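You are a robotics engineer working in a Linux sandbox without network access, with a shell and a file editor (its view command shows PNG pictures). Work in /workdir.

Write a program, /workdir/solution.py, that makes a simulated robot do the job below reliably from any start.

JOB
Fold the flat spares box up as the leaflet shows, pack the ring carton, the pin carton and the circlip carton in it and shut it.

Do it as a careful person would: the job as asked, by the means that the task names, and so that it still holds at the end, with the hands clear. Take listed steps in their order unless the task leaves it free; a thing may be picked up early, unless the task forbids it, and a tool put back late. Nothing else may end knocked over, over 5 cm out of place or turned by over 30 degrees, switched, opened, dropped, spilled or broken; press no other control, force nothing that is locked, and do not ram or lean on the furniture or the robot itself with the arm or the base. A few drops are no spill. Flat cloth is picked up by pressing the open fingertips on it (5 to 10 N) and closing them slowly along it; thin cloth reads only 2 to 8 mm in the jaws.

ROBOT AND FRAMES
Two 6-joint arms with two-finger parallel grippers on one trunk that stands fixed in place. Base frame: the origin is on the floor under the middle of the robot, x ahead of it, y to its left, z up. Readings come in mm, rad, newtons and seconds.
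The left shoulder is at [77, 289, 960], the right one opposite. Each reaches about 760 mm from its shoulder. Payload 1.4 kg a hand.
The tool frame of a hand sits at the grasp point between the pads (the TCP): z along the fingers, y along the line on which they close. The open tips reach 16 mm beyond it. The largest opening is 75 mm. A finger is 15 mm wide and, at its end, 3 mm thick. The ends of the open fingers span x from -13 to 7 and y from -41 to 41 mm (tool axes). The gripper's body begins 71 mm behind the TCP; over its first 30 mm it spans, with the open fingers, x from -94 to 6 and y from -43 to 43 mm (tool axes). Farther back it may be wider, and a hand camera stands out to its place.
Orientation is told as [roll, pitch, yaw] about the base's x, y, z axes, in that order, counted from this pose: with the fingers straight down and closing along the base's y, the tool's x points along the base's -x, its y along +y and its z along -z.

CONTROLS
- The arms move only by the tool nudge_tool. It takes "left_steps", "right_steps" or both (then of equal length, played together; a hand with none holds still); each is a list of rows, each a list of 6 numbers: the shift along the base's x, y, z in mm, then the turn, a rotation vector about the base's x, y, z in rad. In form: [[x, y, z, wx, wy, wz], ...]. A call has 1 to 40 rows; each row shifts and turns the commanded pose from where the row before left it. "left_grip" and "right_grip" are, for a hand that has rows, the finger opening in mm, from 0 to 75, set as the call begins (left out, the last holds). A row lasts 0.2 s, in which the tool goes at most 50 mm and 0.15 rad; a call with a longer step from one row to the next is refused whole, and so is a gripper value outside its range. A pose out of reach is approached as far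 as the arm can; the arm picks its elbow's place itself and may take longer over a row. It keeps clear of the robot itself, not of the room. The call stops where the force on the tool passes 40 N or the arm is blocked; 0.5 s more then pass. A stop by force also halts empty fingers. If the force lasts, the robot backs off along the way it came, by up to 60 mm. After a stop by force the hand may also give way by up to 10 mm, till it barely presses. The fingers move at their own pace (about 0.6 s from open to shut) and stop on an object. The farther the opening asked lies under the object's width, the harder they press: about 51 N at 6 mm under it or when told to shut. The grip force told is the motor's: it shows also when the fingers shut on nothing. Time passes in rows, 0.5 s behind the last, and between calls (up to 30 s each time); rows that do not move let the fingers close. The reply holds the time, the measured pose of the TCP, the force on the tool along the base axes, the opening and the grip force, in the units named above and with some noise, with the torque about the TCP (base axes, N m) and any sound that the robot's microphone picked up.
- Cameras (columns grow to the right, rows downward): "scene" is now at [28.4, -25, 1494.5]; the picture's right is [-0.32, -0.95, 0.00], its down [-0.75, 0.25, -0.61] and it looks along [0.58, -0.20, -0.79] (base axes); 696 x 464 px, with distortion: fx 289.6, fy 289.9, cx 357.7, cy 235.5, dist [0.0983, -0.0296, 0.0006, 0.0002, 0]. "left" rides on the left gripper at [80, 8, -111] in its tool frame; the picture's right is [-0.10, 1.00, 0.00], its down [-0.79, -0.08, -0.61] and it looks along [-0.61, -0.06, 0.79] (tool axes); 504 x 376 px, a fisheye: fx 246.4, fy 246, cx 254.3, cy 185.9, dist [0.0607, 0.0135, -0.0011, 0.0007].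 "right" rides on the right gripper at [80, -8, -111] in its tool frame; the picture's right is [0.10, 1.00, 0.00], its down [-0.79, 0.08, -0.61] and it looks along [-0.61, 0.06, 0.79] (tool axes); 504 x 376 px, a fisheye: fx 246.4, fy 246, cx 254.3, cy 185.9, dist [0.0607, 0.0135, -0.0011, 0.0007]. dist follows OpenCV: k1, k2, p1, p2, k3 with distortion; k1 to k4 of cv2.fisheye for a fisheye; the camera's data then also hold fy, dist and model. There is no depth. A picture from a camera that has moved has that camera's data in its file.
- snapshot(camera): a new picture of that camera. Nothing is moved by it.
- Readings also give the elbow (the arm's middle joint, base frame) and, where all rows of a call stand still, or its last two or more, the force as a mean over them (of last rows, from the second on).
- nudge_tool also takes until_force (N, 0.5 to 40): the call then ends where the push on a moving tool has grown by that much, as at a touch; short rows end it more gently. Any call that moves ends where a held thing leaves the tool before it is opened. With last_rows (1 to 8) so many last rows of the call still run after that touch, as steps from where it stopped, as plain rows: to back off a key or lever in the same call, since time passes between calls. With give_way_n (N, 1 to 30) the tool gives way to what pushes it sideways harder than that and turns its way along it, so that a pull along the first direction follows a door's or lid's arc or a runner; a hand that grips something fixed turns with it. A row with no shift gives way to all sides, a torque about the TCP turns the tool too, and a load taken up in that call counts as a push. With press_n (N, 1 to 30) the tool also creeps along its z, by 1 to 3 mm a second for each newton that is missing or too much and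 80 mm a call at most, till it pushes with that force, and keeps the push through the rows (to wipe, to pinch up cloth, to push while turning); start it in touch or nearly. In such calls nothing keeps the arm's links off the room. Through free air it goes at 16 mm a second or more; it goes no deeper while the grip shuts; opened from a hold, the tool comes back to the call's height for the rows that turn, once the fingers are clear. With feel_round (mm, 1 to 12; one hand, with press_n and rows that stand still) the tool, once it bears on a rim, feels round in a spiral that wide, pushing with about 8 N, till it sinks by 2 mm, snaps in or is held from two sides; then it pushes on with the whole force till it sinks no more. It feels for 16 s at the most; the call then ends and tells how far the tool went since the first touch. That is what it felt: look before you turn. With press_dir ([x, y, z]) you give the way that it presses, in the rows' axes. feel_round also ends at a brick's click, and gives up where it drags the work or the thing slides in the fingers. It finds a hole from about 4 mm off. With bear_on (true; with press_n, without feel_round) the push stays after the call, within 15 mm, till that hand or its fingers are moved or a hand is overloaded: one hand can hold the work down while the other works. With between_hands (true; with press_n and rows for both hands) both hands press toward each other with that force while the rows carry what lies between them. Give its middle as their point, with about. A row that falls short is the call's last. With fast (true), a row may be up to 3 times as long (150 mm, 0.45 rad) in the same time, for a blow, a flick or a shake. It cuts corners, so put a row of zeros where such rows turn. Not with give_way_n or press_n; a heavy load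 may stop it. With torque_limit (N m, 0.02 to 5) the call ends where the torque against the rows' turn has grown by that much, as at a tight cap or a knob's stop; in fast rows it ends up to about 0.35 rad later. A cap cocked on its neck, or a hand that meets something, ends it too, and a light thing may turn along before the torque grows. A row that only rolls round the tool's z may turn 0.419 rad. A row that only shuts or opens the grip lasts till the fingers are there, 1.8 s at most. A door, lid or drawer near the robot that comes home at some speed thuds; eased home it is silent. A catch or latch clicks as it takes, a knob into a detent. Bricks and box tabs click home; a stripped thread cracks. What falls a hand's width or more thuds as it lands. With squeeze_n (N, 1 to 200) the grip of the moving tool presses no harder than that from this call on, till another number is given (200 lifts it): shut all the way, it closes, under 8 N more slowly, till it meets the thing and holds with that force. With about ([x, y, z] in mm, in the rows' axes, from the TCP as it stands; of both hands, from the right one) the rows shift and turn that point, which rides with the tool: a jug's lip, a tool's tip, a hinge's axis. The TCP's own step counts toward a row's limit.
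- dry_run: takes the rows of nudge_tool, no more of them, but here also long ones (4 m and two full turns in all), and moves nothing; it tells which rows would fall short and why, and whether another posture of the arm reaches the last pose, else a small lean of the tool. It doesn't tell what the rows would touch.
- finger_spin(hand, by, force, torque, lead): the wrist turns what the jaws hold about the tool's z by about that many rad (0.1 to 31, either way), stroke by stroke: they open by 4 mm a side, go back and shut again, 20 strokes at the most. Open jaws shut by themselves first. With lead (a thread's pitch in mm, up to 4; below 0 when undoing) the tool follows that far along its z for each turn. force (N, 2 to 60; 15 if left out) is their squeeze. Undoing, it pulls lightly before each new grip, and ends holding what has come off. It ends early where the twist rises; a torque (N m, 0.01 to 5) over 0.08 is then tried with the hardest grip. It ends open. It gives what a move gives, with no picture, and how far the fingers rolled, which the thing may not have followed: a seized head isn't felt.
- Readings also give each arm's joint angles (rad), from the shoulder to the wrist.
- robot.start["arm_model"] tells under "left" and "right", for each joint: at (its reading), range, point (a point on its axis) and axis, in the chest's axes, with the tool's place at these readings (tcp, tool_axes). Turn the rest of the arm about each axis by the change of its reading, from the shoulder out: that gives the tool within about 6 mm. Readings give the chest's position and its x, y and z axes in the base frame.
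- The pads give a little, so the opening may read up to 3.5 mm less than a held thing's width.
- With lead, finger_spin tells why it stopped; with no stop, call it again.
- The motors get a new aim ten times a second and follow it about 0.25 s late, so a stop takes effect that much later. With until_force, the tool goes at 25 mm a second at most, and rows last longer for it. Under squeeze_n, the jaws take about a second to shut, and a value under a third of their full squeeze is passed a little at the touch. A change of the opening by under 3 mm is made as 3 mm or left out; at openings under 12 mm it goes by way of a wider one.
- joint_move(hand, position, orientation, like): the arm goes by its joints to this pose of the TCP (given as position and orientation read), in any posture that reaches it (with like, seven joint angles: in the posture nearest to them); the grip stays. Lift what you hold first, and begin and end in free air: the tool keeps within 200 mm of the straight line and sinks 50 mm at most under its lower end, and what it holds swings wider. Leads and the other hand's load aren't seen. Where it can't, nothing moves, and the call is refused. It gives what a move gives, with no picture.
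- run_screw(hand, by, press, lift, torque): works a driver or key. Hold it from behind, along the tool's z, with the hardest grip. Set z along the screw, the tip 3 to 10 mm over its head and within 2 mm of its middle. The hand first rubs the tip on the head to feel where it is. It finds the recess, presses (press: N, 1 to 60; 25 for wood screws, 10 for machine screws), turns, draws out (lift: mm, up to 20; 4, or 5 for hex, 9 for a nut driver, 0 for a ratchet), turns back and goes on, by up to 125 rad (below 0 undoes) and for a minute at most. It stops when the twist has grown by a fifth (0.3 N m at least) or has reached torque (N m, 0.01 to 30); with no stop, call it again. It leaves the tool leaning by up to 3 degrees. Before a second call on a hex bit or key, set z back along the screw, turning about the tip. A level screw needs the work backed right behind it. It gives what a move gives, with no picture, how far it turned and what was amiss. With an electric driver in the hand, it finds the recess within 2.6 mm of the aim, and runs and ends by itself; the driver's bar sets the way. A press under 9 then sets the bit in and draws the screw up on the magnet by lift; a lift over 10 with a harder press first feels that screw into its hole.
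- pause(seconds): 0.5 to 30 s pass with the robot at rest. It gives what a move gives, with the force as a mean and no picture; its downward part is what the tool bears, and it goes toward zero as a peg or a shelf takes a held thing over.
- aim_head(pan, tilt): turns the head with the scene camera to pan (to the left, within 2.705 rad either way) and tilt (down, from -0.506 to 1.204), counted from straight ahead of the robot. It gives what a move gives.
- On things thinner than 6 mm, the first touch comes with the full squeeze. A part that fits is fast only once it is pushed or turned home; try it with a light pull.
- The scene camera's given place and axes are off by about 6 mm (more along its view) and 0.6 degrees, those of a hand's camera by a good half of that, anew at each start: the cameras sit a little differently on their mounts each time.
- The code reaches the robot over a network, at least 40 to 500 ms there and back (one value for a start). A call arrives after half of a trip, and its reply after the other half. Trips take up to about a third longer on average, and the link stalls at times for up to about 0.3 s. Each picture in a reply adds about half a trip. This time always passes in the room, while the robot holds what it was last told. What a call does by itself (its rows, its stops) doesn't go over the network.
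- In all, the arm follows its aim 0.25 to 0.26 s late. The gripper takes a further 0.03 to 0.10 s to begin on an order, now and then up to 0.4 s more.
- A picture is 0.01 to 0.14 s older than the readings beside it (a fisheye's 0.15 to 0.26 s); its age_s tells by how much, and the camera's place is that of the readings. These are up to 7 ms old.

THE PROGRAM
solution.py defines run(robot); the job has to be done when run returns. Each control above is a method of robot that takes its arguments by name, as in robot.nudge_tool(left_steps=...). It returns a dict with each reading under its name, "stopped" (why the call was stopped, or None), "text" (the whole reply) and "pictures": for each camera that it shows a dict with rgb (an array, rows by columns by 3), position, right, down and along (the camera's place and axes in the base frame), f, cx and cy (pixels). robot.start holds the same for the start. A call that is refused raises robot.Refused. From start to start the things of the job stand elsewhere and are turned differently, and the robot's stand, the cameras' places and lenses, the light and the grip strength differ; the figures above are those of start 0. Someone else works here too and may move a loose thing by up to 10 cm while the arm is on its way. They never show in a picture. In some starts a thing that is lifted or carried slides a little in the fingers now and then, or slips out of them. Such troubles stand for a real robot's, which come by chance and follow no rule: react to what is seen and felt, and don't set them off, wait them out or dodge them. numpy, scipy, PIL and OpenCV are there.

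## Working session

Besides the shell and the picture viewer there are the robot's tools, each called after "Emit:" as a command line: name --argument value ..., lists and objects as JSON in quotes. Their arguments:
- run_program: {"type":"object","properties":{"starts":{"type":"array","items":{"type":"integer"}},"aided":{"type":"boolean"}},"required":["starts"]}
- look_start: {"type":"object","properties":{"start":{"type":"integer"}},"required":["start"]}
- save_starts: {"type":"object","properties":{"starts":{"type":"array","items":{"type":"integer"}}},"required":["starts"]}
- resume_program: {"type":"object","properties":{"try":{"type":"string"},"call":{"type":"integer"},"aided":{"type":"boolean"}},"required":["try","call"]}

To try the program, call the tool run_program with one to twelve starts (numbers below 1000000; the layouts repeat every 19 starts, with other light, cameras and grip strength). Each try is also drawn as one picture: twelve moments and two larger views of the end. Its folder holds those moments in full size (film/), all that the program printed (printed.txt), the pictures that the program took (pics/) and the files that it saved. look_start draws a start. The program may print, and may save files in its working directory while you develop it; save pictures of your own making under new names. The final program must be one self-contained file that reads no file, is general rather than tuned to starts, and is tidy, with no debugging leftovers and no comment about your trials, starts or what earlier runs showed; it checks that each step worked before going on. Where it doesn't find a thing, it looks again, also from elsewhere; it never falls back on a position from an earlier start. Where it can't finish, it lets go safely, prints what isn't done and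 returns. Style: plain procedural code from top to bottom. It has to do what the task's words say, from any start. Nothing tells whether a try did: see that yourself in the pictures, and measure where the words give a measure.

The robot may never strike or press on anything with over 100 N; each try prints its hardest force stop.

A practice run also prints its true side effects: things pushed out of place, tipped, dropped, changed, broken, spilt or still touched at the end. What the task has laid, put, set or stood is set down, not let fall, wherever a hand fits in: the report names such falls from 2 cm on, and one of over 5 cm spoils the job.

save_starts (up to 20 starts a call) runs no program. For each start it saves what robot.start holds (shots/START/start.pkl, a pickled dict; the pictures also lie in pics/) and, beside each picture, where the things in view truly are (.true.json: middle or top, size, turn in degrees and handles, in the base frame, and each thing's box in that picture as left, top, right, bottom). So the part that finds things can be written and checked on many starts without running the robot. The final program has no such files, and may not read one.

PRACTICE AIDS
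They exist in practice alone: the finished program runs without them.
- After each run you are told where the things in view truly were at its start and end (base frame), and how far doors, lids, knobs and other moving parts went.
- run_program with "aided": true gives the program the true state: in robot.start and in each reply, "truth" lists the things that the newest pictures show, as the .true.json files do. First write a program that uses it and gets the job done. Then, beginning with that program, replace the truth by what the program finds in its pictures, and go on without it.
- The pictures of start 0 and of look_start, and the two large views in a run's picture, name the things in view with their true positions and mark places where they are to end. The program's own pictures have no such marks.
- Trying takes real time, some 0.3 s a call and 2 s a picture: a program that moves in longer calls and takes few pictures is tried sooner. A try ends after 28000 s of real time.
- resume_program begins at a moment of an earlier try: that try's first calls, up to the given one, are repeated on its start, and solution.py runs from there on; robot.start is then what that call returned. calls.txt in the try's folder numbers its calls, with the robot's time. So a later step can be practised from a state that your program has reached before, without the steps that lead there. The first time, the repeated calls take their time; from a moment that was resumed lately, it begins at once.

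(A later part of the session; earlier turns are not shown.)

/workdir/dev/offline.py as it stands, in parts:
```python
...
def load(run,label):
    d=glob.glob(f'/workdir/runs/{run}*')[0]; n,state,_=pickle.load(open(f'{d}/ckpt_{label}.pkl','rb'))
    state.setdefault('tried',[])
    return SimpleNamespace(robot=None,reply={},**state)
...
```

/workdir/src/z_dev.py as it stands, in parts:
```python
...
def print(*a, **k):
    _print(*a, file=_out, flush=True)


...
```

```bash
cd /workdir && sed -n '/--- lock_front/,/--- square/p' runs/126_start175/out.txt | cut -c1-200; sed -n '/^def plan_roll/,$p' src/k_walls.py
```

```text
--- lock_front at call 286, clock 649
 286 >> roll inner: r 1.1/2.1 at -12 z [ 50.  -0. -87.] hold [ 0. 40.] [ 13. -50. -86.] var 0.0 1s
 291 r 77/90 box 390 172 y-15 (+4 -6 -0)
       pushed 100% 6.3 N  s- 67 fe- 146 s+ 67 fe+ 146 fr 106 rim 48 in 12
 369 !! the inner wall was not caught  s- 92 fe- 90 s+ 89 fe+ 89 fr 87 rim 83 in 49
 377 A 227/266 box 392 172 y-15 (+5 -5 -1) s- 80 rim 57/62 in 37/32
 377 >> roll inner: r 1.1/2.0 at 0 z [ 50.  -0. -87.] hold [ 0. 40.] [ 14. -49. -86.] var 0.5 1s
 383 r 97/141 box 392 172 y-15 (+5 -6 -0) s+ 77 fe+ 87/63MISS fr 60/64 in 37/30
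       pushed 71% 9.1 N  s- 85 fe- 117 s+ 86 fe+ 126 fr 92
 411 !! the inner wall was not caught  s- 92 fe- 90 s+ 89 fe+ 89 fr 86 rim 79 in 52
 421 A 211/252 box 392 173 y-15 (+6 -5 -1) s- 80 rim 57/62 in 40/36
 421 >> roll inner: r 1.9/2.9 at -12 z [ 50.  -0. -87.] hold [-32.  40.] [ -5. -48. -88.] var 1.0 1s
 425 r 115/152 box 392 173 y-15 (+6 -4 -1) s+ 77 fe+ 86/62MISS fr 60
       pushed 58% 8.7 N  s- 86 fe- 119 s+ 86 fe+ 128 fr 92 in 37
 452 !! the inner wall was not caught  s- 92 fe- 90 fe+ 89 fr 86 rim 72 in 64
 461 A 212/248 box 393 173 y-15 (+6 -5 -1) s- 82/77 fe- 87/103MISS rim 55/62 in 50/43
 461 >> roll inner: r 2.1/3.0 at -12 z [ 50.  -0. -87.] hold [32. 40.] [ 17. -26. -95.] var 1.5 1s
 467 r 85/122 box 393 173 y-15 (+5 -5 -1) fe- 87/102MISS s+ 81 fe+ 87/62MISS fr 61 rim 55/64 in 50/41
       pushed 58% 9.5 N  s- 91 fe- 125 s+ 92 fe+ 126 fr 92 in 45
   [499] right hand out of reach, approached as far as the arm can: row 7 (row 7: the arm would meet the other arm; short by 5.0 mm and 0.0 rad)
 501 r 47/51 box 393 176 y-17 (+7 -7 +0) s- 89 fe- 90 s+ 88 fe+ 90 rim 76/80 in 102/99
   [505] heard: click, click
--- square_back_ears at call 507, clock 1356
def plan_roll(job, move):
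    inward = box_pose(job.x)[1][:, 1]
    stages, sizes = stroke_stages(job, move, 6)
    choices = tool_choices(heading_of(inward), [0], np.arange(-45, 46, 7.5), [90, 270], False)
    tips = lowest_point(choices) * [1, 0, 1] + np.sign(choices[:, :, 1] @ inward)[:, None] * EY * ROLL_OPENING / 2
    tips[np.abs(choices[:, 2, 0]) < 0.01, 0] = TIP[0]
    rocked, options = turn(-ROCK_TILTS[-1] * DEG * box_pose(job.x)[1][:, 0]) @ choices, []
    for u in (0, -12, 12):
        track = roll_track(job, stages, sizes, u)
        points = np.vstack([track.points, in_box(job, [[u, -32, 52], [u, -46, 6], [0, -34, 74]])])
        forces = np.vstack([track.forces, np.outer([-14, -4, 0], EZ)])
        rots = np.repeat(choices[:, None], len(points), 1)
        positions = points - np.einsum("nkij,nj->nki", rots, tips)
        for hand in HANDS:
            rated = path_costs(job, hand, positions, rots, ROLL_OPENING, stages, forces, ["inner", "rim"], FINGER_SIDE != 0)
            room = motor_joints(job, hand, *at_tip(in_box(job, [u, -68, 8]), rocked))[1]
            rated.costs += (5 * (1 + choices[:, 2, 2]) + crowding(room, 0.02, 0.1))[rated.keep] + 0.01 * abs(u)
            options += [SimpleNamespace(hand=hand, cost=rated.costs[i], balls=rated.balls[i], aimed=rated.aimed[i],
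                                        rot=choices[rated.keep[i]], tip=tips[rated.keep[i]], at=u,
                                        points=track.points, forces=track.forces) for i in best_few(rated, 5)]
    return pair_up(job, options, "floor", stages)


def box_tip(job, plan):
    return local(box_pose(job.x), tip_place(job, plan.hand, plan.tip))


def lean_on(job, plan, point, force, rows=5):
    """Takes the plan's tip to a point, while its push changes to force (both in the box frame)."""
    forces = np.linspace(plan.force, box_pose(job.x)[1] @ force, rows + 1)[1:]
    points = np.linspace(tip_place(job, plan.hand, plan.tip), in_box(job, point), rows + 1)[1:]
    plan.force = forces[-1]
    through(job, plan.hand, points, plan.rot, plan.tip, forces, forces)


def capture_ears(job, plan):
    """Eases and presses the inner wall by turns till it has drawn the side walls in and slips past the ears.

    The finger bears near the rim, which makes the crease under the rim give before the one beyond it.
    """
    pull = 2.0
    for _ in range(8):
        _, ahead, height = box_tip(job, plan)
        if height < 43:
            return
        if ahead < -53:
            lean_on(job, plan, [plan.at, ahead, 68], [0, 0, 0], 3)
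        lean_on(job, plan, [plan.at, -46, min(height + 8, 64)], [0, 0.9, -1.6], 4)
        wait(job, 1)
        lean_on(job, plan, [plan.at, -44, min(height, 58)], [0, 0, -8], 3)
        lean_on(job, plan, [plan.at, -46, min(height, 55) - 3], [0, -pull, -18], 3)
        heights = [99, 99, box_tip(job, plan)[2]]
        while 43 < heights[-1] < heights[-3] - 0.3:
            wait(job, 4)
            heights.append(box_tip(job, plan)[2])
        pull = np.clip(pull + 0.15 * (box_tip(job, plan)[1] + 48), 0.5, 4)
    raise Failed("the inner wall does not go down")


def move_jaws(job, plan, opening, squeeze, point, force, tilt=0):
    """Takes the middle between the fingertips to a point while its push changes to force (both in the box frame).

    The hand ends tilted into the box by tilt (degrees). Returns the opening.
    """
    hand, middle, axes = plan.hand, plan.tip * [1, 0, 1], box_pose(job.x)[1]
    goal = at_tip(in_box(job, point), turn(-tilt * DEG * axes[:, 0]) @ plan.rot, middle)
    forces = np.linspace(plan.force, axes @ force, 6)[1:]
    plan.force = forces[-1]
    follow(job, {hand: line(tool_pose(job, hand), goal, tip=middle, rows=5)}, {hand: opening}, rest=3,
           pushes={hand: forces}, squeeze_n=squeeze)
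    return job.arms[hand].opening


def pinch_rolled(job, plan):
    """Pinches the inner wall against the front wall, then rocks the hand so that it drags the tabs into their slots.

    Tells whether the walls have come together.
    """
    lean_on(job, plan, [plan.at, -47, 28], [0, -3, -4.5])
    job.arms[plan.hand].gripping = True
    move_jaws(job, plan, 20, 25, [plan.at, -63, 24], [0, -3, -4])
    move_jaws(job, plan, 24, 25, [plan.at, -61, 14], [0, -1, -6])
    for squeeze, height in ((30, 10), (40, 3), (50, 3), (50, 3)):
        opening = move_jaws(job, plan, 0, squeeze, [plan.at, -68, height], [0, 0, -4])
        if opening < 13:
            break
    if not 5 < opening < 13:
        return False
    for tilt in ROCK_TILTS:
        if job.clicks < 2:
            move_jaws(job, plan, 0, squeeze, [plan.at, -68, box_tip(job, plan)[2]], [0, 0, -8], tilt)
    move_jaws(job, plan, 26, squeeze, [plan.at, -68, box_tip(job, plan)[2] + 4], [0, 0, 0], 5)
    return True


def press_tabs(job, hand, rot):
    """Presses on the rim till both tabs have clicked home."""
    plan = SimpleNamespace(hand=hand, rot=rot, tip=lowest_point(rot), force=np.zeros(3))
    slide(job, hand, at_tip(in_box(job, [0, -67, 79]), rot, plan.tip), 12, grip=0, tip=plan.tip, rest=2)
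    if glance(job, hand) < 0.65 or job.arms[hand].opening > 3:
        raise Failed("the inner wall has sprung open")
    for u in (0, -25, 25):
        if job.clicks >= 2:
            return
        lean_on(job, plan, [u, -67.5, 62], [0, 0, 0])
        lean_on(job, plan, [u, -67.5, 56], [0, 0, 0], 2)
        for force in (3, 8, 14, 20):
            if job.clicks < 2:
                lean_on(job, plan, [u, -67.5, 50], [0, 0, -force])
        lean_on(job, plan, [u, -67.5, 52], [0, 0, 0])
        lean_on(job, plan, [u, -67.5, 72], [0, 0, 0])


def expect_rolled(job):
    for name, angle in zip(LOCKED_PANELS, (89.5, 80, 99, 89.5, 89.5, 88.7, 88.7)):
        expect(job, name, angle * DEG, 1.5 * DEG)


def curl_over(job, move, plan):
    """Curls the inner wall over with one finger of the open hand, till it hangs down inside the box."""
    hand, rot, tip = plan.hand, plan.rot, plan.tip
    for last in (False, True):
        move.keys[0] = {name: fold(job, name) for name in move.keys[0]}
        track = roll_track(job, *stroke_stages(job, move, 30), plan.at)
        behind = track.points[0] - 14 * box_pose(job.x)[1][:, 1]
        if not last:
            travel(job, hand, at_tip(behind + 26 * EZ, rot, tip), ROLL_OPENING)
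            glance(job, hand)
    through(job, hand, [behind + 16 * EZ, behind + 7 * EZ, *np.linspace(behind, track.points[0], 4)], rot, tip)
    expect(job, "front", 55 * DEG, 25 * DEG)
    expect_curl(job, 50 * DEG, 35 * DEG)
    doubt(job, [INDEX[name] for name in ("side-", "side+", "front ear-", "front ear+")], 10 * DEG)
    plan.force = push_along(job, plan, track, 14, 1, 19)[1]
    if box_tip(job, plan)[1] < -WALL_V - 4:
        raise Failed("the inner wall has not curled over")
    capture_ears(job, plan)


def straddle_front(job, plan):
    """Lowers the open hand over a front wall whose inner wall hangs down already."""
    travel(job, plan.hand, at_tip(in_box(job, [plan.at, -38, 76]), plan.rot, plan.tip), ROLL_OPENING)
    glance(job, plan.hand)
    plan.force = np.zeros(3)
    lean_on(job, plan, [plan.at, -40, 40], [0, 0, 0])


def roll_over(job, move, plan):
    """Rolls the inner wall into the box, pinches it against the front wall and locks it."""
    hand = plan.hand
    take_hold(job, plan)
    if fold(job, "front") > 80 * DEG and fold(job, "rim") + fold(job, "inner") > 160 * DEG:
        straddle_front(job, plan)
    else:
        curl_over(job, move, plan)
    caught = pinch_rolled(job, plan)
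    open_jaws(job, hand, WIDE)
    if not caught:
        raise Failed("the inner wall was not caught")
    expect_rolled(job)
    stand_off(job, hand, 76)
    press_tabs(job, hand, plan.rot)
    if job.clicks < 2:
        raise Failed("the tabs have not clicked")


def roll_move(job):
    names = ("front", "rim", "inner")
    keys = [{name: fold(job, name) for name in names}]
    keys += [{name: max(angle * DEG, fold(job, name)) for name, angle in zip(names, angles)}
             for angles in ((90, 6, 5), (94, 30, 14), (94, 58, 20))]
    return SimpleNamespace(planner=plan_roll, player=roll_over, liked=FLAT_STANDS, fair=3.5, panel="inner", keys=keys,
                           pushes=[0.5, 2.6, 5.9, 7.8])


def lock_front(job):
    job.clicks = 0
    for attempt in range(6):
        square_sides(job, 66 * DEG)
        raise_front(job)
        try_move(job, roll_move(job), attempt)
        if job.clicks >= 2 and fold(job, "front") > 80 * DEG:
            expect_rolled(job)
            job.locked = True
            return
    raise Failed("the inner wall's tabs have not clicked home")


def back_ear_move(job, s):
    name = "back ear" + TAG[s]
    keys = [{name: fold(job, name)}, {name: 110 * DEG}, {name: 155 * DEG}]
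    return stroke_move(name, keys, [0.4, 0.9, 1], [(s * 141, 110.3)], 20, back=0.2)


def square_back_ears(job):
    for s in TAG:
        for attempt in range(4):
            if fold(job, "back ear" + TAG[s]) < 84 * DEG:
                try_move(job, back_ear_move(job, s), attempt)
```

```bash
cd /workdir && cat > /tmp/lg.py <<'E'
import sys,pickle,numpy as np
np.set_printoptions(precision=1,suppress=True,linewidth=220)
run,hand,a,b=sys.argv[1],sys.argv[2],int(sys.argv[3]),int(sys.argv[4])
log,_=pickle.load(open(f'/workdir/runs/{run}/log.pkl','rb'))
for c,n,kw,r in log:
    if a<=c<=b and n!='snapshot':
        st=kw.get(hand+'_steps'); T={t['name'].replace('flat spares box ',''):t for t in r.get('truth') or []}
        print(c,n[:5],len(st) if st else '-',np.sum(st,0)[:3] if st else '',{k[:9]:v for k,v in kw.items() if 'steps' not in k},'P',np.array(r[hand+'_position']),'F',np.array(r[hand+'_wrist_force']),'w%.1f g%.0f'%(r[hand+'_grip_width'],r[hand+'_grip_force']),' '.join('%s%.0f'%(k[:2],T[k]['now']) for k in sys.argv[5:] if k in T))
E
python3 /tmp/lg.py 126_start170 left 103 114; echo; python3 /tmp/lg.py 126_start173 right 309 318; echo; python3 /tmp/lg.py 126_start177 right 533 540;  cat src/i_pry.py
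```

```text
103 nudge 14 [-201.9  -91.7  -56.5] {'left_grip': 75.0} P [274.1  67.2 776.3] F [ 3.3 -3.1 -3. ] w75.2 g0 
105 nudge 11 [-30.1  16.6 -65.4] {} P [268.7  67.6 755.3] F [ 2.7 -1.5 27.8] w74.8 g0 
106 nudge 2 [-14.1  -1.    0.7] {} P [268.1  67.6 755.2] F [ 4.1 -3.  26.9] w74.8 g0 
107 nudge 10 [0. 0. 0.] {'squeeze_n': 9, 'left_grip': 50.099999999999994} P [268.4  67.7 755.2] F [ 3.5 -1.3 26.7] w66.4 g9 
108 nudge 23 [ 84.5   4.8 -13.1] {'squeeze_n': 10, 'left_grip': 49.099999999999994} P [280.   69.  767.9] F [ 4.8 -3.2  2.9] w60.8 g0 
109 nudge 4 [0. 0. 0.] {'squeeze_n': 200, 'left_grip': 75.0} P [275.9  69.  770.9] F [-1.8 -0.1  0.8] w74.8 g0 
110 nudge 2 [-4.1  0.   3. ] {} P [275.6  68.4 770.7] F [ 5.9 -4.   2. ] w74.8 g0 
111 nudge 3 [0. 0. 0.] {'squeeze_n': 200, 'left_grip': 75.0} P [275.5  68.4 770.7] F [ 3.9 -4.   2.4] w74.8 g0 
112 nudge 4 [19.4  5.1 53.8] {} P [287.9  74.4 811.2] F [ 0.3  0.3 -3.9] w75.2 g0 

309 nudge 5 [25.4 15.6 -3.2] {} P [405.6  16.1 771.9] F [0.3 6.  4.6] w66.3 g1 
310 nudge 8 [-4.  26.6  6.2] {'squeeze_n': 25, 'right_gri': 20.0} P [399.5  33.4 774.9] F [-5.6 -3.   1.1] w25.2 g1 
311 nudge 8 [ -3.   20.1 -15. ] {'squeeze_n': 25, 'right_gri': 24.0} P [399.1  36.7 774.1] F [-7.7 -6.6  8.1] w22.6 g9 
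312 nudge 8 [10.  -2.7 22.4] {'squeeze_n': 30, 'right_gri': 0.0} P [402.5  30.1 776. ] F [5.3 6.  3. ] w8.7 g26 
313 nudge 8 [-18.   -6.  -30.3] {'squeeze_n': 30, 'right_gri': 0.0} P [399.1  33.1 773.1] F [-5.2 -8.8 10.4] w9.4 g30 
314 nudge 8 [ 0.3  3.1 -2.2] {'squeeze_n': 30, 'right_gri': 0.0} P [398.9  33.6 772.5] F [-5.  -9.8 10.4] w11.1 g33 
315 nudge 8 [ 0.3  2.2 -2.3] {'squeeze_n': 30, 'right_gri': 0.0} P [398.9  34.  771.8] F [-3.5 -9.7 12.1] w12.6 g29 
316 nudge 8 [26.1 12.3 50.3] {'squeeze_n': 30, 'right_gri': 26.0} P [400.9  31.1 766.9] F [-2.3 -2.8  1.1] w25.7 g0 
317 nudge 3 [0. 0. 0.] {'squeeze_n': 200, 'right_gri': 75.0} P [405.3  12.9 772.9] F [ 2.1 -1.7  3.6] w74.6 g0 
318 nudge 7 [ -5.7  -4.8 100.2] {} P [394.9  21.4 847.6] F [-0.8 -2.  -2.8] w75.0 g0 

533 nudge 4 [ 18.7  10.  -52.7] {} P [ 624.8 -132.6  783.7] F [-11.2  -3.7   1. ] w74.8 g0 
534 nudge 1 [ 7.  -2.5 17.7] {} P [ 627.3 -134.2  787.2] F [-4.2  0.5 -0.7] w74.8 g0 
535 nudge 1 [2.3 1.4 9.3] {} P [ 623.8 -133.4  782.6] F [11.3  2.9 -3. ] w74.8 g0 
536 nudge 1 [12.   2.4 14.7] {} P [ 631.  -133.7  790.5] F [-2.5 -0.8 -1.8] w74.8 g0 
537 nudge 2 [-27.6  -0.3 -47.6] {} P [ 626.7 -130.9  788.9] F [ 0.1 -0.2  2.6] w74.8 g0 
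538 nudge 5 [  4.7  -5.9 -26.5] {} P [ 624.9 -134.   761.7] F [1.1 0.5 4.5] w74.8 g0 
539 nudge 9 [0. 0. 0.] {'squeeze_n': 7.0, 'right_gri': 0.0} P [ 626.3 -133.3  761.6] F [-1.6  0.3  4.5] w0.0 g27 
540 nudge 2 [ 8.3  3.8 22.3] {} P [ 626.6 -133.6  763. ] F [-4.2 -0.6  0.6] w0.0 g27 
# ---------------------------------------------------------------- prying a flat edge off the table

PRY_FORCE, PRY_GAP = 22.0, 6.5


def pry_rots(job, move, level, tilts):
    """Rotations of a hand that tilts about the crease, from the one at which both fingertips are down."""
    return turn(np.outer(tilts, box_pose(job.x)[1] @ PANELS[INDEX[move.crease]].axis)) @ level


def pry_tips(job, move, rot, opening):
    """The fingertip that stands on the blank, and the one beyond its edge."""
    out = np.sign(rot[:, 1] @ box_pose(job.x)[1] @ PANELS[INDEX[move.crease]].way) * EY * opening / 2
    return lowest_point(rot) * [1, 0, 1] - out, lowest_point(rot) * [1, 0, 1] + out


def bearing_down(rots, point, shares):
    """Forces and moments with which shares of the prying force bear down at a point of the tool."""
    forces = np.outer(shares, -PRY_FORCE * EZ)
    return np.hstack([forces, np.cross(rots @ (point - TIP), forces)])


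def plan_pry(job, move):
    best, way, stages = NO_PLAN, PANELS[INDEX[move.crease]].way, [present_panels(job)] * 4
    for lean, twist, k in grid_points(np.arange(-40, 41, 8), [90, 270], range(len(move.spots))):
        rot = tool_choices(box_heading(job, -way) + 4 * DEG * np.sign(lean), [0], [lean], [twist], False)[0]
        spot, inner = move.spots[int(k)], pry_tips(job, move, rot, WIDE)[0]
        rots = np.array([pry_rots(job, move, rot, [-0.04, -0.04, top / 2, top]) for top in move.tops])
        pivot = in_box(job, [*spot, HALF_CARD] + (PRY_GAP - WIDE) * way)
        pushes = np.array([bearing_down(some, inner, [0, 1, 1, 1]) for some in rots])
        for hand in HANDS:
            rated = path_costs(job, hand, pivot + np.outer([25, 0, 0, 0], EZ) - rots @ inner, rots, WIDE, stages, pushes,
                               [move.panel])
            totals = (rated.costs + 2 * (move.tops[0] - move.tops[rated.keep]) + 3.4 * (lean != 0) + 3 * (1 + rot[2, 2])
                      + 0.3 * (k > 0) + retry_cost(job, hand, spot, rot))
            if totals.min(initial=99) < best.total:
                best = SimpleNamespace(hand=hand, total=totals.min(), rot=rot, at=spot,
                                       top=move.tops[rated.keep[totals.argmin()]])
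    return best


def pry_edge(job, move, plan):
    """With one fingertip pressed on the blank, takes an edge with the other and tilts the hand."""
    hand, arm, width = plan.hand, job.arms[plan.hand], lever(move.crease, plan.at)
    if arm.holds is not None:
        stand_off(job, hand)
    park(job, OTHER[hand])
    inner, outer = pry_tips(job, move, plan.rot, WIDE)
    rot = pry_rots(job, move, plan.rot, [-HALF_CARD * 2 / WIDE])[0]
    foot = [*plan.at, -HALF_CARD] + PRY_GAP * PANELS[INDEX[move.crease]].way
    travel(job, hand, at_tip(in_box(job, foot) + 20 * EZ, rot, outer), WIDE)
    glance(job, hand)
    through(job, hand, in_box(job, foot) + np.outer([14, 9, 5, 2, 0, 0, 0, 0, 0, 0], EZ), rot, outer,
            bearing_down(rot, (inner + outer) / 2, [0, 0, 0, 0, 0.05, 0.15, 0.3, 0.5, 0.75, 1]), rest=1)
    level, pivot = tool_pose(job, hand)[1], tip_place(job, hand, inner)
    through(job, hand, [pivot] * 2, level, inner, bearing_down(level, 0.85 * inner + 0.15 * outer, [1, 1]))
    arm.gripping = True
    send(job, {hand: arm.aim[None]}, {hand: width + 2}, rest=9, squeeze_n=move.squeeze)
    tilts = 1.04 * plan.top * np.clip(np.arange(-1, 22) / (plan.top / 0.09 + 1), 0, 1)
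    span = max(arm.opening - width, 0)
    openings = span * np.cos(tilts) + np.sqrt(width ** 2 - (span * np.sin(tilts)) ** 2)
    rots = pry_rots(job, move, level, tilts)
    points = [pivot + rot @ (inner - pry_tips(job, move, plan.rot, opening)[0]) for rot, opening in zip(rots, openings)]
    follow(job, {hand: (points - rots @ inner, rots)}, {hand: width + 1}, surge=60, squeeze_n=move.squeeze + 1,
           pushes={hand: bearing_down(rots, inner, np.full(len(rots), 1.1))})
    send(job, {hand: np.linspace(arm.aim, arm.q, 5)[1:]}, {hand: WIDE}, squeeze_n=200)
    stand_off(job, hand, 40)
    expect(job, move.crease, 0.5 * plan.top, 14 * DEG)
    loosen(job, 3)
    glance(job, hand)
```

```bash
cd /workdir && cat src/e_motion.py
```

```text
# ---------------------------------------------------------------- moving

ROW_SHIFT, ROW_TURN = 46.0, 0.14
MOST_LEAD = 84.0  # how far the motors' aim may lie beyond the hand before the arm counts as blocked


def lead_size(leads):
    """A lead counts for more if it is upward."""
    return np.linalg.norm(leads + 20 * EZ, axis=-1)


def lead_joints(job, hand, path):
    """Aims that make the joints follow path in spite of their friction, and the way each last went."""
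    arm = job.arms[hand]
    lag = joint_lag(job, hand, path)
    play = arm_errors(job, hand)[0][5]
    before, way = arm.q + play * arm.way - JOINT_FLEX * joint_strain(job, hand), arm.way.copy()
    aims = []
    for q, dead in zip(path, lag):
        way = np.clip(way + (q - before) / 0.0015, -1, 1)
        aims.append(q + way * (dead - play))
        before = q
    return np.array(aims), way


def rows_for(hand, aims):
    """Splits each step between aims so that no row is too long. Returns the number of rows for each step."""
    position, rot = chain(hand, aims)[:2]
    shift = np.linalg.norm(np.diff(position, axis=0), axis=1)
    angle = np.linalg.norm(turn_between(rot[:-1], rot[1:]), axis=1)
    return np.maximum(np.ceil(np.maximum(shift / ROW_SHIFT, angle / ROW_TURN) * 1.04), 1).astype(int)


def send(job, aims, grips=None, rest=0, **options):
    """Plays joint aims (the same number for each hand named). Returns why it stopped early, or None."""
    aims = {hand: np.vstack([job.arms[hand].aim, a, np.repeat(a[-1:], rest, 0)]) for hand, a in aims.items()}
    parts = np.max([rows_for(hand, a) for hand, a in aims.items()], 0)
    times = np.r_[0, np.concatenate([k + np.arange(1, n + 1) / n for k, n in enumerate(parts)])]
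    for first in range(0, len(times) - 1, 40):
        call = dict(options)
        for hand in aims:
            some = between(aims[hand], times[first:first + 41])
            position, rot = chain(hand, some)[:2]
            rows = np.hstack([np.diff(position, axis=0), turn_between(rot[:-1], rot[1:])])
            call[hand + "_steps"] = rows.round(6).tolist()
            if first == 0 and grips and grips.get(hand) is not None:
                call[hand + "_grip"] = job.arms[hand].asked = float(grips[hand])
            job.arms[hand].aim = some[-1]
        reply = job.robot.nudge_tool(**call)
        take_reply(job, reply)
        if reply["stopped"] or "out of reach" in reply["text"]:
            for hand in HANDS if reply["stopped"] else aims:
                job.arms[hand].aim, job.arms[hand].lost = job.arms[hand].q.copy(), 0.03
            return reply["stopped"] or "out of reach"
    return None


def within_lead(hand, q, aims, offsets, most=MOST_LEAD):
    """The aims with as much of the offsets as keeps them near enough to the joints q."""
    shares = np.linspace(1, 0, 26)[:, None, None]
    sizes = lead_size(chain(hand, aims + shares * offsets)[0] - chain(hand, q)[0])
    return aims + shares[np.argmax((sizes < most) | (shares[..., 0] == 0), 0), 0] * offsets


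def follow(job, paths, grips=None, rest=0, free=False, pushes=None, beside=None, surge=0, **options):
    """Moves true hands through poses, one for each row. With free, nothing touches them at the end.

    Till the last rows, the pushes may take a lead that is greater by surge.
    """
    aims, ways, starts = dict(beside or {}), {}, {}
    for hand, (positions, rots) in paths.items():
        q, room = motor_joints(job, hand, positions, rots)
        if room.min() < -0.03:
            raise Failed(f"the {hand} hand cannot reach where it is needed")
        aims[hand], ways[hand] = lead_joints(job, hand, q)
        if pushes and hand in pushes:
            most = MOST_LEAD + surge * np.clip(np.arange(len(q))[::-1] / 3, 0, 1)
            aims[hand] = within_lead(hand, q, aims[hand], push_offset(hand, q, pushes[hand]), most)
        aims[hand] = np.clip(aims[hand], JOINT_LOW + 0.005, JOINT_HIGH - 0.005)
        starts[hand] = np.vstack([job.arms[hand].q, q])
    stopped = send(job, aims, grips, rest, **options)
    for hand in paths:
        job.arms[hand].way = ways[hand]
        if free and not stopped:
            learn_lag(job, hand, starts[hand])
    return stopped


def learn_lag(job, hand, path):
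    """After a free move, corrects the aim that the robot is thought to hold, by where the joints came to rest."""
    arm = job.arms[hand]
    went = np.array([(path[-1] - path[k]) * arm.way for k in range(max(len(path) - 4, 0), len(path) - 1)]).max(0)
    clear = went > 0.006 + 2 * (arm.lost > 0.01) * JOINT_LAG
    lag = joint_lag(job, hand, arm.q)
    miss = (arm.aim - arm.q - arm.way * lag) * clear
    gain = arm.lost ** 2 / (arm.lost ** 2 + 0.003 ** 2)
    arm.aim = arm.aim - gain * miss
    arm.lag_scale = np.clip(arm.lag_scale + 0.08 * (1 - gain) * miss * arm.way / lag, 0.6, 1.6)
    arm.lost = np.hypot(np.sqrt(1 - gain * clear) * arm.lost, 0.0005)


def push_offset(hand, q, pushes):
    """How far beyond q the joints have to be aimed for the fingertips to press with these forces (N).

    Three more columns, if there are any, give a moment (N mm).
    """
    pushes = np.asarray(pushes, float)[..., None, :]
    position, rot, points, axes = chain(hand, q)
    torques = (np.cross(axes, (position + rot @ TIP)[..., None, :] - points) * pushes[..., :3]).sum(-1)
    if pushes.shape[-1] > 3:
        torques = torques + (axes * pushes[..., 3:]).sum(-1)
    return torques / 1000 * (1 / JOINT_STIFFNESS + JOINT_FLEX)


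def line(start, end, step=25.0, tip=TIP, rows=None):
    """Poses from start (left out) to end that move the point tip along a straight line."""
    a, b = place(start, tip), place(end, tip)
    rotvec = turn_between(start[1], end[1])
    rows = rows or int(max(np.linalg.norm(b - a) / step, np.linalg.norm(rotvec) / min(step / 220, 0.11))) + 1
    share = np.arange(1, rows + 1)[:, None] / rows
    rots = turn(share * rotvec) @ start[1]
    return a + share * (b - a) - rots @ tip, rots


def at_tip(point, rot, tip=TIP):
    return np.asarray(point, float) - rot @ tip, rot


def joined(*paths):
    return np.concatenate([p[0] for p in paths]), np.concatenate([p[1] for p in paths])


def settle(job, hand, pose, tip=TIP, within=1.2, tries=4):
    """Corrects a free hand till the point tip is where pose puts it."""
    for _ in range(tries):
        if np.linalg.norm(tip_place(job, hand, tip) - place(pose, tip)) < within:
            break
        follow(job, {hand: line(tool_pose(job, hand), pose, tip=tip, rows=1)}, free=True)


def slide(job, hand, pose, step=25.0, grip=None, tip=TIP, free=True, **options):
    return follow(job, {hand: line(tool_pose(job, hand), pose, step, tip)}, {hand: grip}, free=free, **options)


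def through(job, hand, points, rot, tip, forces=None, brace=None, **options):
    """Takes the tool's point tip through points, one for each row, while the holding hand bears the forces brace."""
    points = np.asarray(points, float)
    path = (points - rot @ tip, np.broadcast_to(rot, (len(points), 3, 3)))
    helper, beside = job.arms[OTHER[hand]], {}
    if brace is not None and helper.holds is not None:
        offsets = push_offset(OTHER[hand], helper.q, np.asarray(brace) * [-0.6, -0.6, 0])
        beside[OTHER[hand]] = within_lead(OTHER[hand], helper.q, helper.hold_aim, offsets, MOST_LEAD + 15)
    if follow(job, {hand: path}, pushes=None if forces is None else {hand: np.asarray(forces)}, beside=beside, **options):
        raise Failed(f"the {hand} hand was stopped at the box")


def wait(job, seconds):
    take_reply(job, job.robot.pause(seconds=seconds))


def shut_jaws(job, hand, squeeze):
    """Grips with a squeeze (N). Returns the opening."""
    arm = job.arms[hand]
    arm.gripping = True
    send(job, {hand: arm.aim[None]}, {hand: 0}, rest=8, squeeze_n=squeeze)
    return arm.opening


def open_jaws(job, hand, opening):
    arm = job.arms[hand]
    for _ in range(3):
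        send(job, {hand: arm.aim[None]}, {hand: opening}, rest=2, squeeze_n=200)
        if arm.opening > opening - 6:
            arm.gripping, arm.load = False, None
            return
    raise Failed(f"the {hand} hand does not open")


def tool_choices(toward, tilts, leans, twists, sift=True):
    """Rotations whose fingertips tilt toward a heading and lean across it (degrees)."""
    tilt, lean, twist = grid_points(tilts, leans, twists).T * DEG
    rots = spin(2, toward) @ spin(1, -tilt) @ spin(0, lean) @ spin(2, twist) @ DOWN
    return rots[rots[:, 2, 2] < -0.62] if sift else rots


def hand_rotation(heading, lean, lean_heading=None):
    """The fingers' tips lean toward lean_heading; upright, the camera looks toward heading."""
    lean_heading = heading if lean_heading is None else lean_heading
    return spin(2, lean_heading) @ spin(1, -np.asarray(lean)) @ spin(2, heading - np.asarray(lean_heading)) @ DOWN


def bearing(hand, point):
    return heading_of(point[:2] - ARM_BASE[hand][:2])


def park_pose(hand):
    side = np.sign(ARM_BASE[hand][1])
    return np.array([310.0, side * 380, 1040.0]), hand_rotation(side * 0.3, 0.33)
```

```bash
cd /workdir && python3 /tmp/lg.py 126_start177 right 548 560; python3 - <<'E'
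import glob,re,collections
rows=[]
for d in sorted(glob.glob('/workdir/runs/1[01][0-9]_*')+glob.glob('/workdir/runs/12[0-9]_*')):
    try: L=open(d+'/out.txt').read().split('\n')
    except: continue
    if not L[0].startswith('--- survey'): continue
    for i,l in enumerate(L):
        m=re.search(r'(\d+) >> roll inner: (\w) ([\d.]+)/([\d.]+) at (\S+) z \[\s*(\S+)\s.*var (\S+)',l)
        if not m: continue
        res='ok'; box=''; end=0
        for k in L[i+1:]:
            if not box and ' box ' in k: box=re.search(r'box (\S+ \S+ \S+)',k)[1]
            if '!!' in k: res=k.split('!!')[1][:34]; end=int(k.split()[0]); break
            if k.startswith('---'): end=int(re.search(r'call (\d+)',k)[1]); break
            if '>>' in k: res='?'; break
        rows.append((abs(float(m[6])),d.split('/')[-1],m[2],m[4],m[7],box,end-int(m[1]),res))
c=collections.defaultdict(lambda:[0,0,[]])
for r in rows:
    if r[4]=='0.0': c[r[0]][0]+=1; c[r[0]][1]+=r[-1]!='ok'; c[r[0]][2].append(r[6])
for k in sorted(c): print(k,c[k][:2],sorted(c[k][2]))
for r in rows:
    if r[-1]!='ok' or r[4]!='0.0': print(r)
E
```

```text
548 aim_h -  {'pan': -0.4, 'tilt': 1.0} P [ 306.4 -387.3 1042.3] F [ 3.6 -0.6  2.7] w38.1 g0 
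550 aim_h -  {'pan': 0.23120576107551782, 'tilt': 1.0} P [ 306.2 -387.4 1042.2] F [ 3.6 -0.6  3.1] w38.1 g0 
551 nudge 20 [ 292.6  325.9 -213.9] {'right_gri': 75.0} P [591.2 -66.8 830.3] F [-9.6 -4.5  0.1] w75.0 g0 
552 pause -  {'seconds': 0.5} P [592.2 -66.4 830.5] F [-7.9 -4.5  0.1] w75.0 g0 
554 nudge 4 [ 20.   10.6 -52.6] {} P [618.9 -49.3 786. ] F [-11.7  -5.6   0.8] w75.0 g0 
555 nudge 1 [10.2  0.6 29.2] {} P [618.4 -50.3 784.7] F [12.8  6.1 -2.7] w75.0 g0 
556 nudge 1 [ 1.4 -2.5  0.6] {} P [620.9 -52.  788.3] F [10.   5.  -2.6] w75.0 g0 
557 nudge 5 [-12.7  -3.6 -62.8] {} P [616.9 -52.8 763.3] F [-1.3 -0.2  4.7] w75.0 g0 
558 nudge 9 [0. 0. 0.] {'squeeze_n': 7.0, 'right_gri': 0.0} P [620.3 -53.5 763.3] F [-3.  -0.4  5.1] w55.2 g7 
559 nudge 4 [10.4 11.9 71.3] {} P [619.5 -50.6 784.9] F [-0.9 -1.4 -2.8] w55.2 g7 
560 nudge 5 [-34.5 -30.5  32.1] {} P [591.7 -70.1 838.5] F [ 8.5  4.5 -0.8] w55.2 g7 
0.0 [15, 0] [34, 36, 36, 37, 38, 41, 42, 45, 46, 46, 47, 50, 54, 55, 56]
13.0 [17, 4] [25, 30, 30, 34, 38, 38, 40, 43, 44, 46, 46, 47, 48, 52, 53, 58, 65]
26.0 [15, 2] [-308, 28, 32, 33, 33, 34, 35, 37, 38, 38, 39, 39, 42, 48, 55]
38.0 [10, 5] [-299, 17, 31, 38, 39, 39, 45, 47, 56, 62]
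50.0 [6, 3] [-299, 18, 47, 51, 59, 83]
61.0 [2, 2] [-324, 50]
(13.0, '103_start75', 'r', '1.7', '0.0', '0 0 y0', 38, ' the right hand was stopped at the')
(13.0, '103_start75', 'r', '1.6', '0.5', '0 0 y0', 32, 'ok')
(61.0, '103_start76', 'r', '2.1', '0.0', '0 0 y0', -324, '?')
(61.0, '103_start76', 'r', '3.3', '0.5', '0 0 y0', 25, 'ok')
(38.0, '103_start77', 'r', '0.8', '0.0', '0 0 y0', -299, '?')
(38.0, '103_start77', 'r', '2.0', '0.5', '0 0 y0', 25, 'ok')
(26.0, '103_start79', 'r', '0.9', '0.0', '0 0 y0', -308, '?')
(26.0, '103_start79', 'r', '1.7', '0.5', '0 0 y0', 23, ' the inner wall was not caught ')
(38.0, '103_start79', 'r', '1.3', '1.0', '0 0 y0', 27, ' the inner wall was not caught ')
(38.0, '103_start79', 'r', '1.8', '1.5', '0 0 y0', -437, '?')
(26.0, '103_start79', 'r', '2.0', '2.0', '0 0 y0', -492, '?')
(38.0, '103_start79', 'r', '2.6', '2.5', '0 0 y0', 15, ' the inner wall was not caught ')
(50.0, '103_start83', 'r', '2.5', '0.0', '0 0 y0', -299, '?')
(50.0, '103_start83', 'r', '2.9', '0.5', '0 0 y0', 10, ' the inner wall was not caught ')
(61.0, '103_start83', 'r', '3.3', '1.0', '0 0 y0', 31, 'ok')
(38.0, '103_start84', 'r', '1.6', '0.0', '0 0 y0', 17, ' the inner wall was not caught ')
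(13.0, '103_start84', 'r', '2.2', '0.5', '0 0 y0', 46, 'ok')
(13.0, '113_start93', 'r', '0.5', '0.0', '408 92 y-2', 43, ' the right hand was stopped at the')
(13.0, '113_start93', 'r', '3.1', '0.5', '410 89 y-2', 11, ' the inner wall was not caught ')
(13.0, '113_start93', 'r', '1.4', '1.0', '409 91 y-2', 21, 'ok')
(38.0, '113_start95', 'r', '1.5', '0.0', '439 144 y7', 38, ' the right hand cannot reach where')
(38.0, '113_start95', 'r', '2.1', '0.5', '437 144 y7', 14, 'ok')
(50.0, '113_start98', 'r', '3.3', '0.0', '460 172 y14', 18, ' the inner wall was not caught  fr')
(13.0, '114_start120', 'r', '0.4', '0.0', '428 46 y3', 47, ' the box does not look as it shoul')
(13.0, '114_start120', 'r', '1.0', '0.5', '427 47 y3', 29, ' the inner wall was not caught  s-')
(13.0, '114_start120', 'r', '1.5', '1.0', '427 46 y3', 35, ' the inner wall has sprung open ')
(26.0, '114_start120', 'r', '1.9', '1.5', '426 47 y3', 25, ' the inner wall was not caught  s-')
(13.0, '114_start120', 'r', '1.9', '2.0', '426 46 y3', 34, ' the inner wall has sprung open ')
(26.0, '114_start120', 'r', '1.6', '2.5', '426 48 y4', 34, ' the inner wall has sprung open ')
(38.0, '114_start121', 'r', '1.3', '0.0', '430 147 y-1', 31, ' the right hand cannot reach where')
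(38.0, '114_start121', 'r', '2.2', '0.5', '430 147 y-1', 17, 'ok')
(38.0, '114_start98', 'r', '2.6', '0.0', '415 188 y-16', 39, ' the right hand cannot reach where')
(26.0, '114_start98', 'r', '2.1', '0.5', '415 188 y-16', 14, 'ok')
(13.0, '116_start122', 'r', '1.9', '0.0', '384 47 y30', 25, ' the right hand was stopped at the')
(13.0, '116_start122', 'r', '1.8', '0.5', '390 36 y30', 30, 'ok')
(61.0, '118_start133', 'r', '2.8', '0.0', '442 187 y-8', 50, ' the right hand cannot reach where')
(61.0, '118_start133', 'r', '3.1', '0.5', '441 186 y-8', 6, ' the inner wall has not curled ove')
(26.0, '118_start133', 'r', '1.8', '1.0', '451 56 y0', 6, ' the inner wall has not curled ove')
(13.0, '118_start133', 'r', '2.6', '1.5', '450 58 y0', 19, 'ok')
(26.0, '126_start172', 'r', '1.5', '0.0', '447 66 y0', 39, ' the inner wall has sprung open ')
(26.0, '126_start172', 'r', '1.3', '0.5', '447 67 y0', 30, 'ok')
(50.0, '126_start175', 'r', '2.1', '0.0', '390 172 y-15', 83, ' the inner wall was not caught  s-')
(50.0, '126_start175', 'r', '2.0', '0.5', '392 172 y-15', 34, ' the inner wall was not caught  s-')
(50.0, '126_start175', 'r', '2.9', '1.0', '392 173 y-15', 31, ' the inner wall was not caught  s-')
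(50.0, '126_start175', 'r', '3.0', '1.5', '393 173 y-15', 46, 'ok')
```

```bash
cd /workdir && python3 /tmp/lg.py 126_start176 left 196 206; python3 /tmp/lg.py 126_start176 left 214 224; sed -n '1,/^def slide_for/p' src/j_slide.py; grep -l 'did not follow' runs/1[12]*/out.txt
```

```text
196 nudge -  {} P [470.8  45.9 815.4] F [-0.4 -1.  -2.6] w0.0 g40 
197 nudge -  {} P [471.5  46.  816.3] F [ 0.7 -0.8 -2. ] w0.0 g40 
198 nudge 10 [-72.6  97.7   7.3] {'left_grip': 38.0} P [402.6 144.2 828.4] F [ 8.6 -2.8 -0.3] w38.1 g0 
200 nudge 4 [ -6.5  12.6 -66.8] {} P [398.4 152.2 779.2] F [0.1 0.4 2.4] w38.1 g0 
201 nudge 9 [0. 0. 0.] {'squeeze_n': 32, 'left_grip': 0.0} P [397.4 150.6 778.5] F [-0.3 -0.8  4.6] w2.4 g35 
202 nudge 40 [-90.2 -50.9  20.5] {} P [350.4 159.7 791.8] F [15.9 13.2  5.2] w19.8 g35 
203 nudge 14 [-22.4 -32.5 -17.4] {} P [350.2 165.5 796.9] F [0.4 2.  0.5] w22.2 g25 
204 nudge 2 [0. 0. 0.] {} P [349.6 169.5 797.6] F [1.6 3.7 0.6] w19.8 g30 
205 nudge 3 [0. 0. 0.] {'squeeze_n': 200, 'left_grip': 38.0} P [348.5 162.8 796.1] F [ 0.7 -1.1 -0.1] w37.8 g1 
206 nudge 4 [ -8.6 -16.2  53.6] {} P [337.1 145.5 838. ] F [ 0.   0.9 -3. ] w37.8 g0 
214 nudge 14 [  50.7 -196.9 -233.7] {'left_grip': 38.0} P [361.3 170.  824. ] F [0.8 0.3 2.2] w37.8 g0 
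216 nudge 4 [  3.1   6.8 -44.9] {} P [364.5 172.5 778.8] F [-0.5 -0.5  1.8] w37.8 g0 
217 nudge 9 [0. 0. 0.] {'squeeze_n': 32, 'left_grip': 0.0} P [364.6 173.1 777.4] F [-0.8 -0.5  4.5] w2.4 g34 
218 nudge 40 [ -66.7 -101.3   17.7] {} P [336.5 129.8 791.2] F [15.7 14.1  9. ] w13.8 g39 
219 nudge 4 [-10.5  -9.3 -16.8] {} P [337.8 123.6 789.2] F [14.2 20.6 17. ] w19.5 g37 
220 nudge 4 [53.3 55.2 19.4] {} P [340.1 121.1 789.8] F [-0.4  0.5 -0.4] w2.4 g29 
221 nudge 3 [0. 0. 0.] {'squeeze_n': 200, 'left_grip': 38.0} P [340.3 120.9 789.9] F [0.2 0.2 0.3] w38.4 g0 
222 nudge 4 [-3.2 -3.7 56.3] {} P [333.1 118.9 835.5] F [-0.1  1.5 -3.4] w38.4 g0 
223 aim_h -  {'pan': 0.1579809924839993, 'tilt': 1.0} P [330.8 120.8 836.2] F [ 0.1  1.5 -3.4] w38.4 g0 
# ---------------------------------------------------------------- sliding the box to where the hands can work

def stand_poses(job, stands):
    """Poses of the box for rows of x, y and yaw."""
    return np.concatenate([stands[..., :2], np.full_like(stands[..., :1], job.x[2])], -1), spin(2, stands[..., 2])


def stand_costs(job, stands):
    """Rates places for the box by its room from other things and by how well the table bears its floor."""
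    poses = panel_poses((np.zeros(3), np.eye(3)), job.x[FOLDS])
    spots = grid_points(np.linspace(-75, 75, 6), np.arange(-160, 250, 25), [0])
    card = np.vstack([place(pose, np.vstack([EDGES.at[EDGES.panel == k][::4], spots[outside(PANELS[k], spots) <= 0]]))
                      for k, pose in enumerate(poses)])
    origins, rots = stand_poses(job, stands)
    points = origins[..., None, :] + turned(rots, card)
    floor = origins[..., None, :] + turned(rots, grid_points([-WALL_U, WALL_U], [-WALL_V, WALL_V], [0]))
    return (crowding(thing_gaps(job, points).min(-1), 8, 28) + 3 * (~on_table(job, floor)).sum(-1)
            + crowding(block_gaps(SHELF_POSE, SHELF_HALF, points).min(-1), 4, 40))


def wall_pinches(job):
    """Spots and tool rotations, in the box frame, at which a standing wall can be pinched, and what they cost."""
    leans = np.arange(-40, 41, 10)
    if job.locked:
        walls = [(HOLD_SPOTS["front"][::2], tool_choices(np.pi / 2, [0], leans, [90, 270]))]
    else:
        walls = [(grid_points([s * (WALL_U + 24 / np.tan(fold(job, "side" + TAG[s])))], [-30, 0, 30], [24]),
                  tool_choices(heading_of(-s * EX), [12, 0, -10], leans, [90, 270]))
                 for s in (-1, 1) if fold(job, "side" + TAG[s]) > 62 * DEG]
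    pairs = [(spot, rot) for spots, rots in walls for spot in spots for rot in rots]
    return np.reshape([p[0] for p in pairs], (-1, 3)), np.reshape([p[1] for p in pairs], (-1, 3, 3))


def slide_pieces(job, route):
    """Splits a route of the box into pieces that one pinch each can do. Returns None if it cannot be done."""
    spots, rots = wall_pinches(job)
    held = spots - np.einsum("nij,nj->ni", rots, lowest_point(rots) * [1, 0, 1])
    origins, axes = stand_poses(job, route)
    positions, turns = origins + np.einsum("kij,nj->nki", axes, held), axes @ rots[:, None]
    touched = FRONT_PANELS if job.locked else ("side-", "side+")
    balls = arm_balls("left", np.zeros((len(rots), 6)), positions[:, 0], turns[:, 0], PINCH_OPENING)
    gaps = card_gaps(present_panels(job), balls, touched, FINGER_SIDE != 0)[:, :-len(LINK_BALLS)].min(1)
    costs = np.full((2,) + positions.shape[:2], np.inf)
    for i, hand in enumerate(HANDS):
        for k in range(len(route)):
            rated = path_costs(job, hand, positions[:, k, None], turns[:, k, None], PINCH_OPENING, [], np.zeros(3))
            costs[i, rated.keep, k] = rated.costs + (crowding(gaps, 3, 10) + 2 * (1 + rots[:, 2, 2]))[rated.keep]
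    pieces, first = [], 0
    while first < len(route) - 1:
        worst = np.maximum.accumulate(costs[..., first:], -1)
        steps = (worst < 3).sum(-1) - 1
        if steps.max() < 1 or len(pieces) > 3:
            return None
        i, n = np.unravel_index(worst[..., steps.max()].argmin(), steps.shape)
        pieces.append(SimpleNamespace(hand=HANDS[i], spot=spots[n], rot=rots[n],
                                      route=route[first:first + steps.max() + 1]))
        first += steps.max()
    return pieces


def plan_slide(job, goal):
    """A clear way for the box to the place goal, as pieces, or None."""
    start, count = job.x[STAND], 120
    moves = np.tile([*(goal - start)[:2], wrap(goal[2] - start[2])], (count, 1))
    if abs(moves[0, 2]) > 2:
        moves[::2, 2] -= np.sign(moves[0, 2]) * 2 * np.pi
    share = np.linspace(0, 1, int(np.linalg.norm(moves[0] * [1, 1, 300]) / 22) + 6)[:, None]
    waves, bows = np.sin(np.pi * share * [1, 2, 3]) / [1, 2, 3], np.zeros((3, 3))
    for spread in (1, 0.6, 0.3, 0.15):
        bows = bows + job.random.normal(0, spread, (count, 3, 3)) * np.linspace(0, 1, count)[:, None, None] * [80, 80, 0.3]
        routes = start + share * moves[:, None] + waves @ bows
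        crowded = stand_costs(job, routes)
        crowded -= crowded[0, 0] * (1 - share[:, 0]) ** 2
        lengths = np.linalg.norm(np.diff(routes, axis=1) * [1, 1, 200], axis=-1).sum(1)
        ranks = np.argsort(crowded.max(1) + crowded.mean(1) + lengths / 200)
        for k in ranks[:2]:
            pieces = slide_pieces(job, routes[k]) if crowded[k].max() < 2.5 else None
            if pieces:
                return pieces
        bows, moves = bows[ranks[0]], moves[[ranks[0]] * count]
    return None


def slide_box(job, piece):
    """Pinches a wall and slides the box along a route."""
    hand = piece.hand
    park(job, OTHER[hand])
    pinch_wall(job, hand, piece.spot, box_pose(job.x)[1] @ piece.rot)
    tool, box, thickness = tool_pose(job, hand), box_pose(job.x), job.arms[hand].opening
    held = local(box, tool[0]), box[1].T @ tool[1]
    share = np.linspace(0, 1, 2 * len(piece.route))
    route = between(piece.route, share * (len(piece.route) - 1))
    off = job.x[STAND] - route[0]
    origins, axes = stand_poses(job, route + np.outer(1 - share, [*off[:2], wrap(off[2])]))
    origins[:-1, 2] += 3
    stopped = follow(job, {hand: (origins + axes @ held[0], axes @ held[1])})
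    tool = tool_pose(job, hand)
    rot = tool[1] @ held[1].T
    job.x[STAND] = *(tool[0] - rot @ held[0])[:2], heading_of(rot[:, 0])
    loosen(job, 6, 3 * DEG)
    if stopped or job.arms[hand].opening < thickness - 1.2:
        raise Failed("the box did not follow the hand")
    stand_off(job, hand)
    aim_head(job, heading_of(job.x))
    glance(job, hand)


def imagined(job, stand):
    """A copy of the job with the box at another place and both hands free."""
    trial = twin(job)
    trial.x[STAND] = stand
    trial.arms = {hand: SimpleNamespace(**{**vars(arm), "holds": None}) for hand, arm in job.arms.items()}
    return trial


def stands_to_try(job, liked):
    """Free places for the box, well apart, from those nearest to a liked one or to its mirror image on."""
    liked = liked + [(x, -y, 180 - yaw) for x, y, yaw in liked]
    stands = grid_points(np.arange(260, 541, 15), np.arange(-300, 301, 15), np.arange(-180, 180, 7.5) * DEG)

    def apart(other):
        offsets = stands - other
        return np.hypot(np.hypot(offsets[:, 0], 0.6 * offsets[:, 1]), 130 * wrap(offsets[:, 2]))

    ranks = np.min([apart([x, y, yaw * DEG]) for x, y, yaw in liked], 0) + 0.12 * apart(job.x[STAND])
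    ranks += 25 * (np.cos(stands[:, 2]) * np.cos(job.x[5]) < 0)
    nearest = np.argsort(ranks)[:12000]
    stands, ranks = stands[nearest], ranks[nearest]
    costs = stand_costs(job, stands)
    ranks = np.where(costs < 1.5, ranks + 25 * costs, np.inf)
    picks = []
    while len(picks) < 80 and np.isfinite(ranks.min()):
        picks.append(stands[ranks.argmin()])
        ranks[apart(picks[-1]) < 32] = np.inf
    return picks


def slide_for(job, move, total):
runs/113_start90/out.txt
runs/114_start120/out.txt
runs/126_start176/out.txt
```

```bash
cd /workdir && grep -n 'SHELF' src/*.py | cut -c1-220; sed -n '49,62p' runs/126_start176/out.txt | cut -c1-160; python3 - <<'E'
import cv2,numpy as np,pickle
log,V=pickle.load(open('runs/126_start176/log.pkl','rb'))
print([(v[0],v[1]) for v in V if 185<v[0]<260])
ims=[cv2.imdecode(v[3],1) for v in V if 180<v[0]<330 and v[1]=='scene'][:4]
print([v[0] for v in V if 180<v[0]<330 and v[1]=='scene'])
cv2.imwrite('pic.png',np.vstack([np.hstack(ims[:2]),np.hstack(ims[2:4])]))
E
```

```text
src/c_vision.py:3:SHELF = grid_points(np.linspace(20, 165, 4), np.linspace(-420, 420, 9), [860, 900])
src/c_vision.py:32:    shapes = [SHELF] if name == "scene" else []
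src/f_clear.py:19:SHELF_POSE, SHELF_HALF = (np.array([0.0, 0.0, 852.0]), np.eye(3)), np.array([168.0, 425.0, 28.0])
src/f_clear.py:39:    gaps = block_gaps(SHELF_POSE, SHELF_HALF, balls) - RADII - 6
src/j_slide.py:18:            + crowding(block_gaps(SHELF_POSE, SHELF_HALF, points).min(-1), 4, 40))
 226 l 91/94 box 400 42 y132 (+1 +4 +0)
 226 >> stroke back ear-: r 1.1/1.6 at [-141.  114.] z [ 58. -22. -78.] hold [32. 20.] [-19.  -4. -98.] var 0.5 12s
 230 r 91/94 box 400 42 y132 (+1 +5 +0)
       pushed 99% 0.3 N  be- 44
 243 r 84/90 box 400 42 y132 (+1 +4 +0) s- 64 be- 28
 243 >> stroke back ear-: r 1.0/1.6 at [-141.  114.] z [ 48. -19. -86.] hold [ 32. -20.] [-19.  -4. -98.] var 1.0 1s
 248 r 121/132 box 400 42 y132 (-0 +5 -0)
       pushed 100% 1.2 N  s- 77 be- 56
 260 r 127/130 box 400 42 y132 (-0 +4 +0) be- 31
 260 >> stroke back ear-: r 1.1/1.6 at [-141.  114.] z [ 48. -41. -78.] hold [ 32. -20.] [-15. -28. -95.] var 1.5 1s
 265 r 93/107 box 400 42 y132 (-0 +4 +1)
       pushed 100% 0.6 N  s- 80 be- 62
 276 r 79/79 box 400 42 y132 (-0 +4 +0) s- 74/72 be- 47
 276 >> stroke back ear-: r 1.0/1.7 at [-141.  114.] z [ 17. -49. -86.] hold [  0. -20.] [-20.  -4. -98.] var 2.0 1s
[(193, 'left'), (194, 'right'), (195, 'scene'), (199, 'left'), (209, 'scene'), (210, 'left'), (211, 'right'), (213, 'scene'), (215, 'left'), (224, 'left'), (225, 'right'), (226, 'scene'), (230, 'right'), (241, 'right'), (242, 'left'), (243, 'scene'), (248, 'right'), (258, 'right'), (259, 'left')]
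[195, 209, 213, 226, 243, 260, 276, 291, 324]
```

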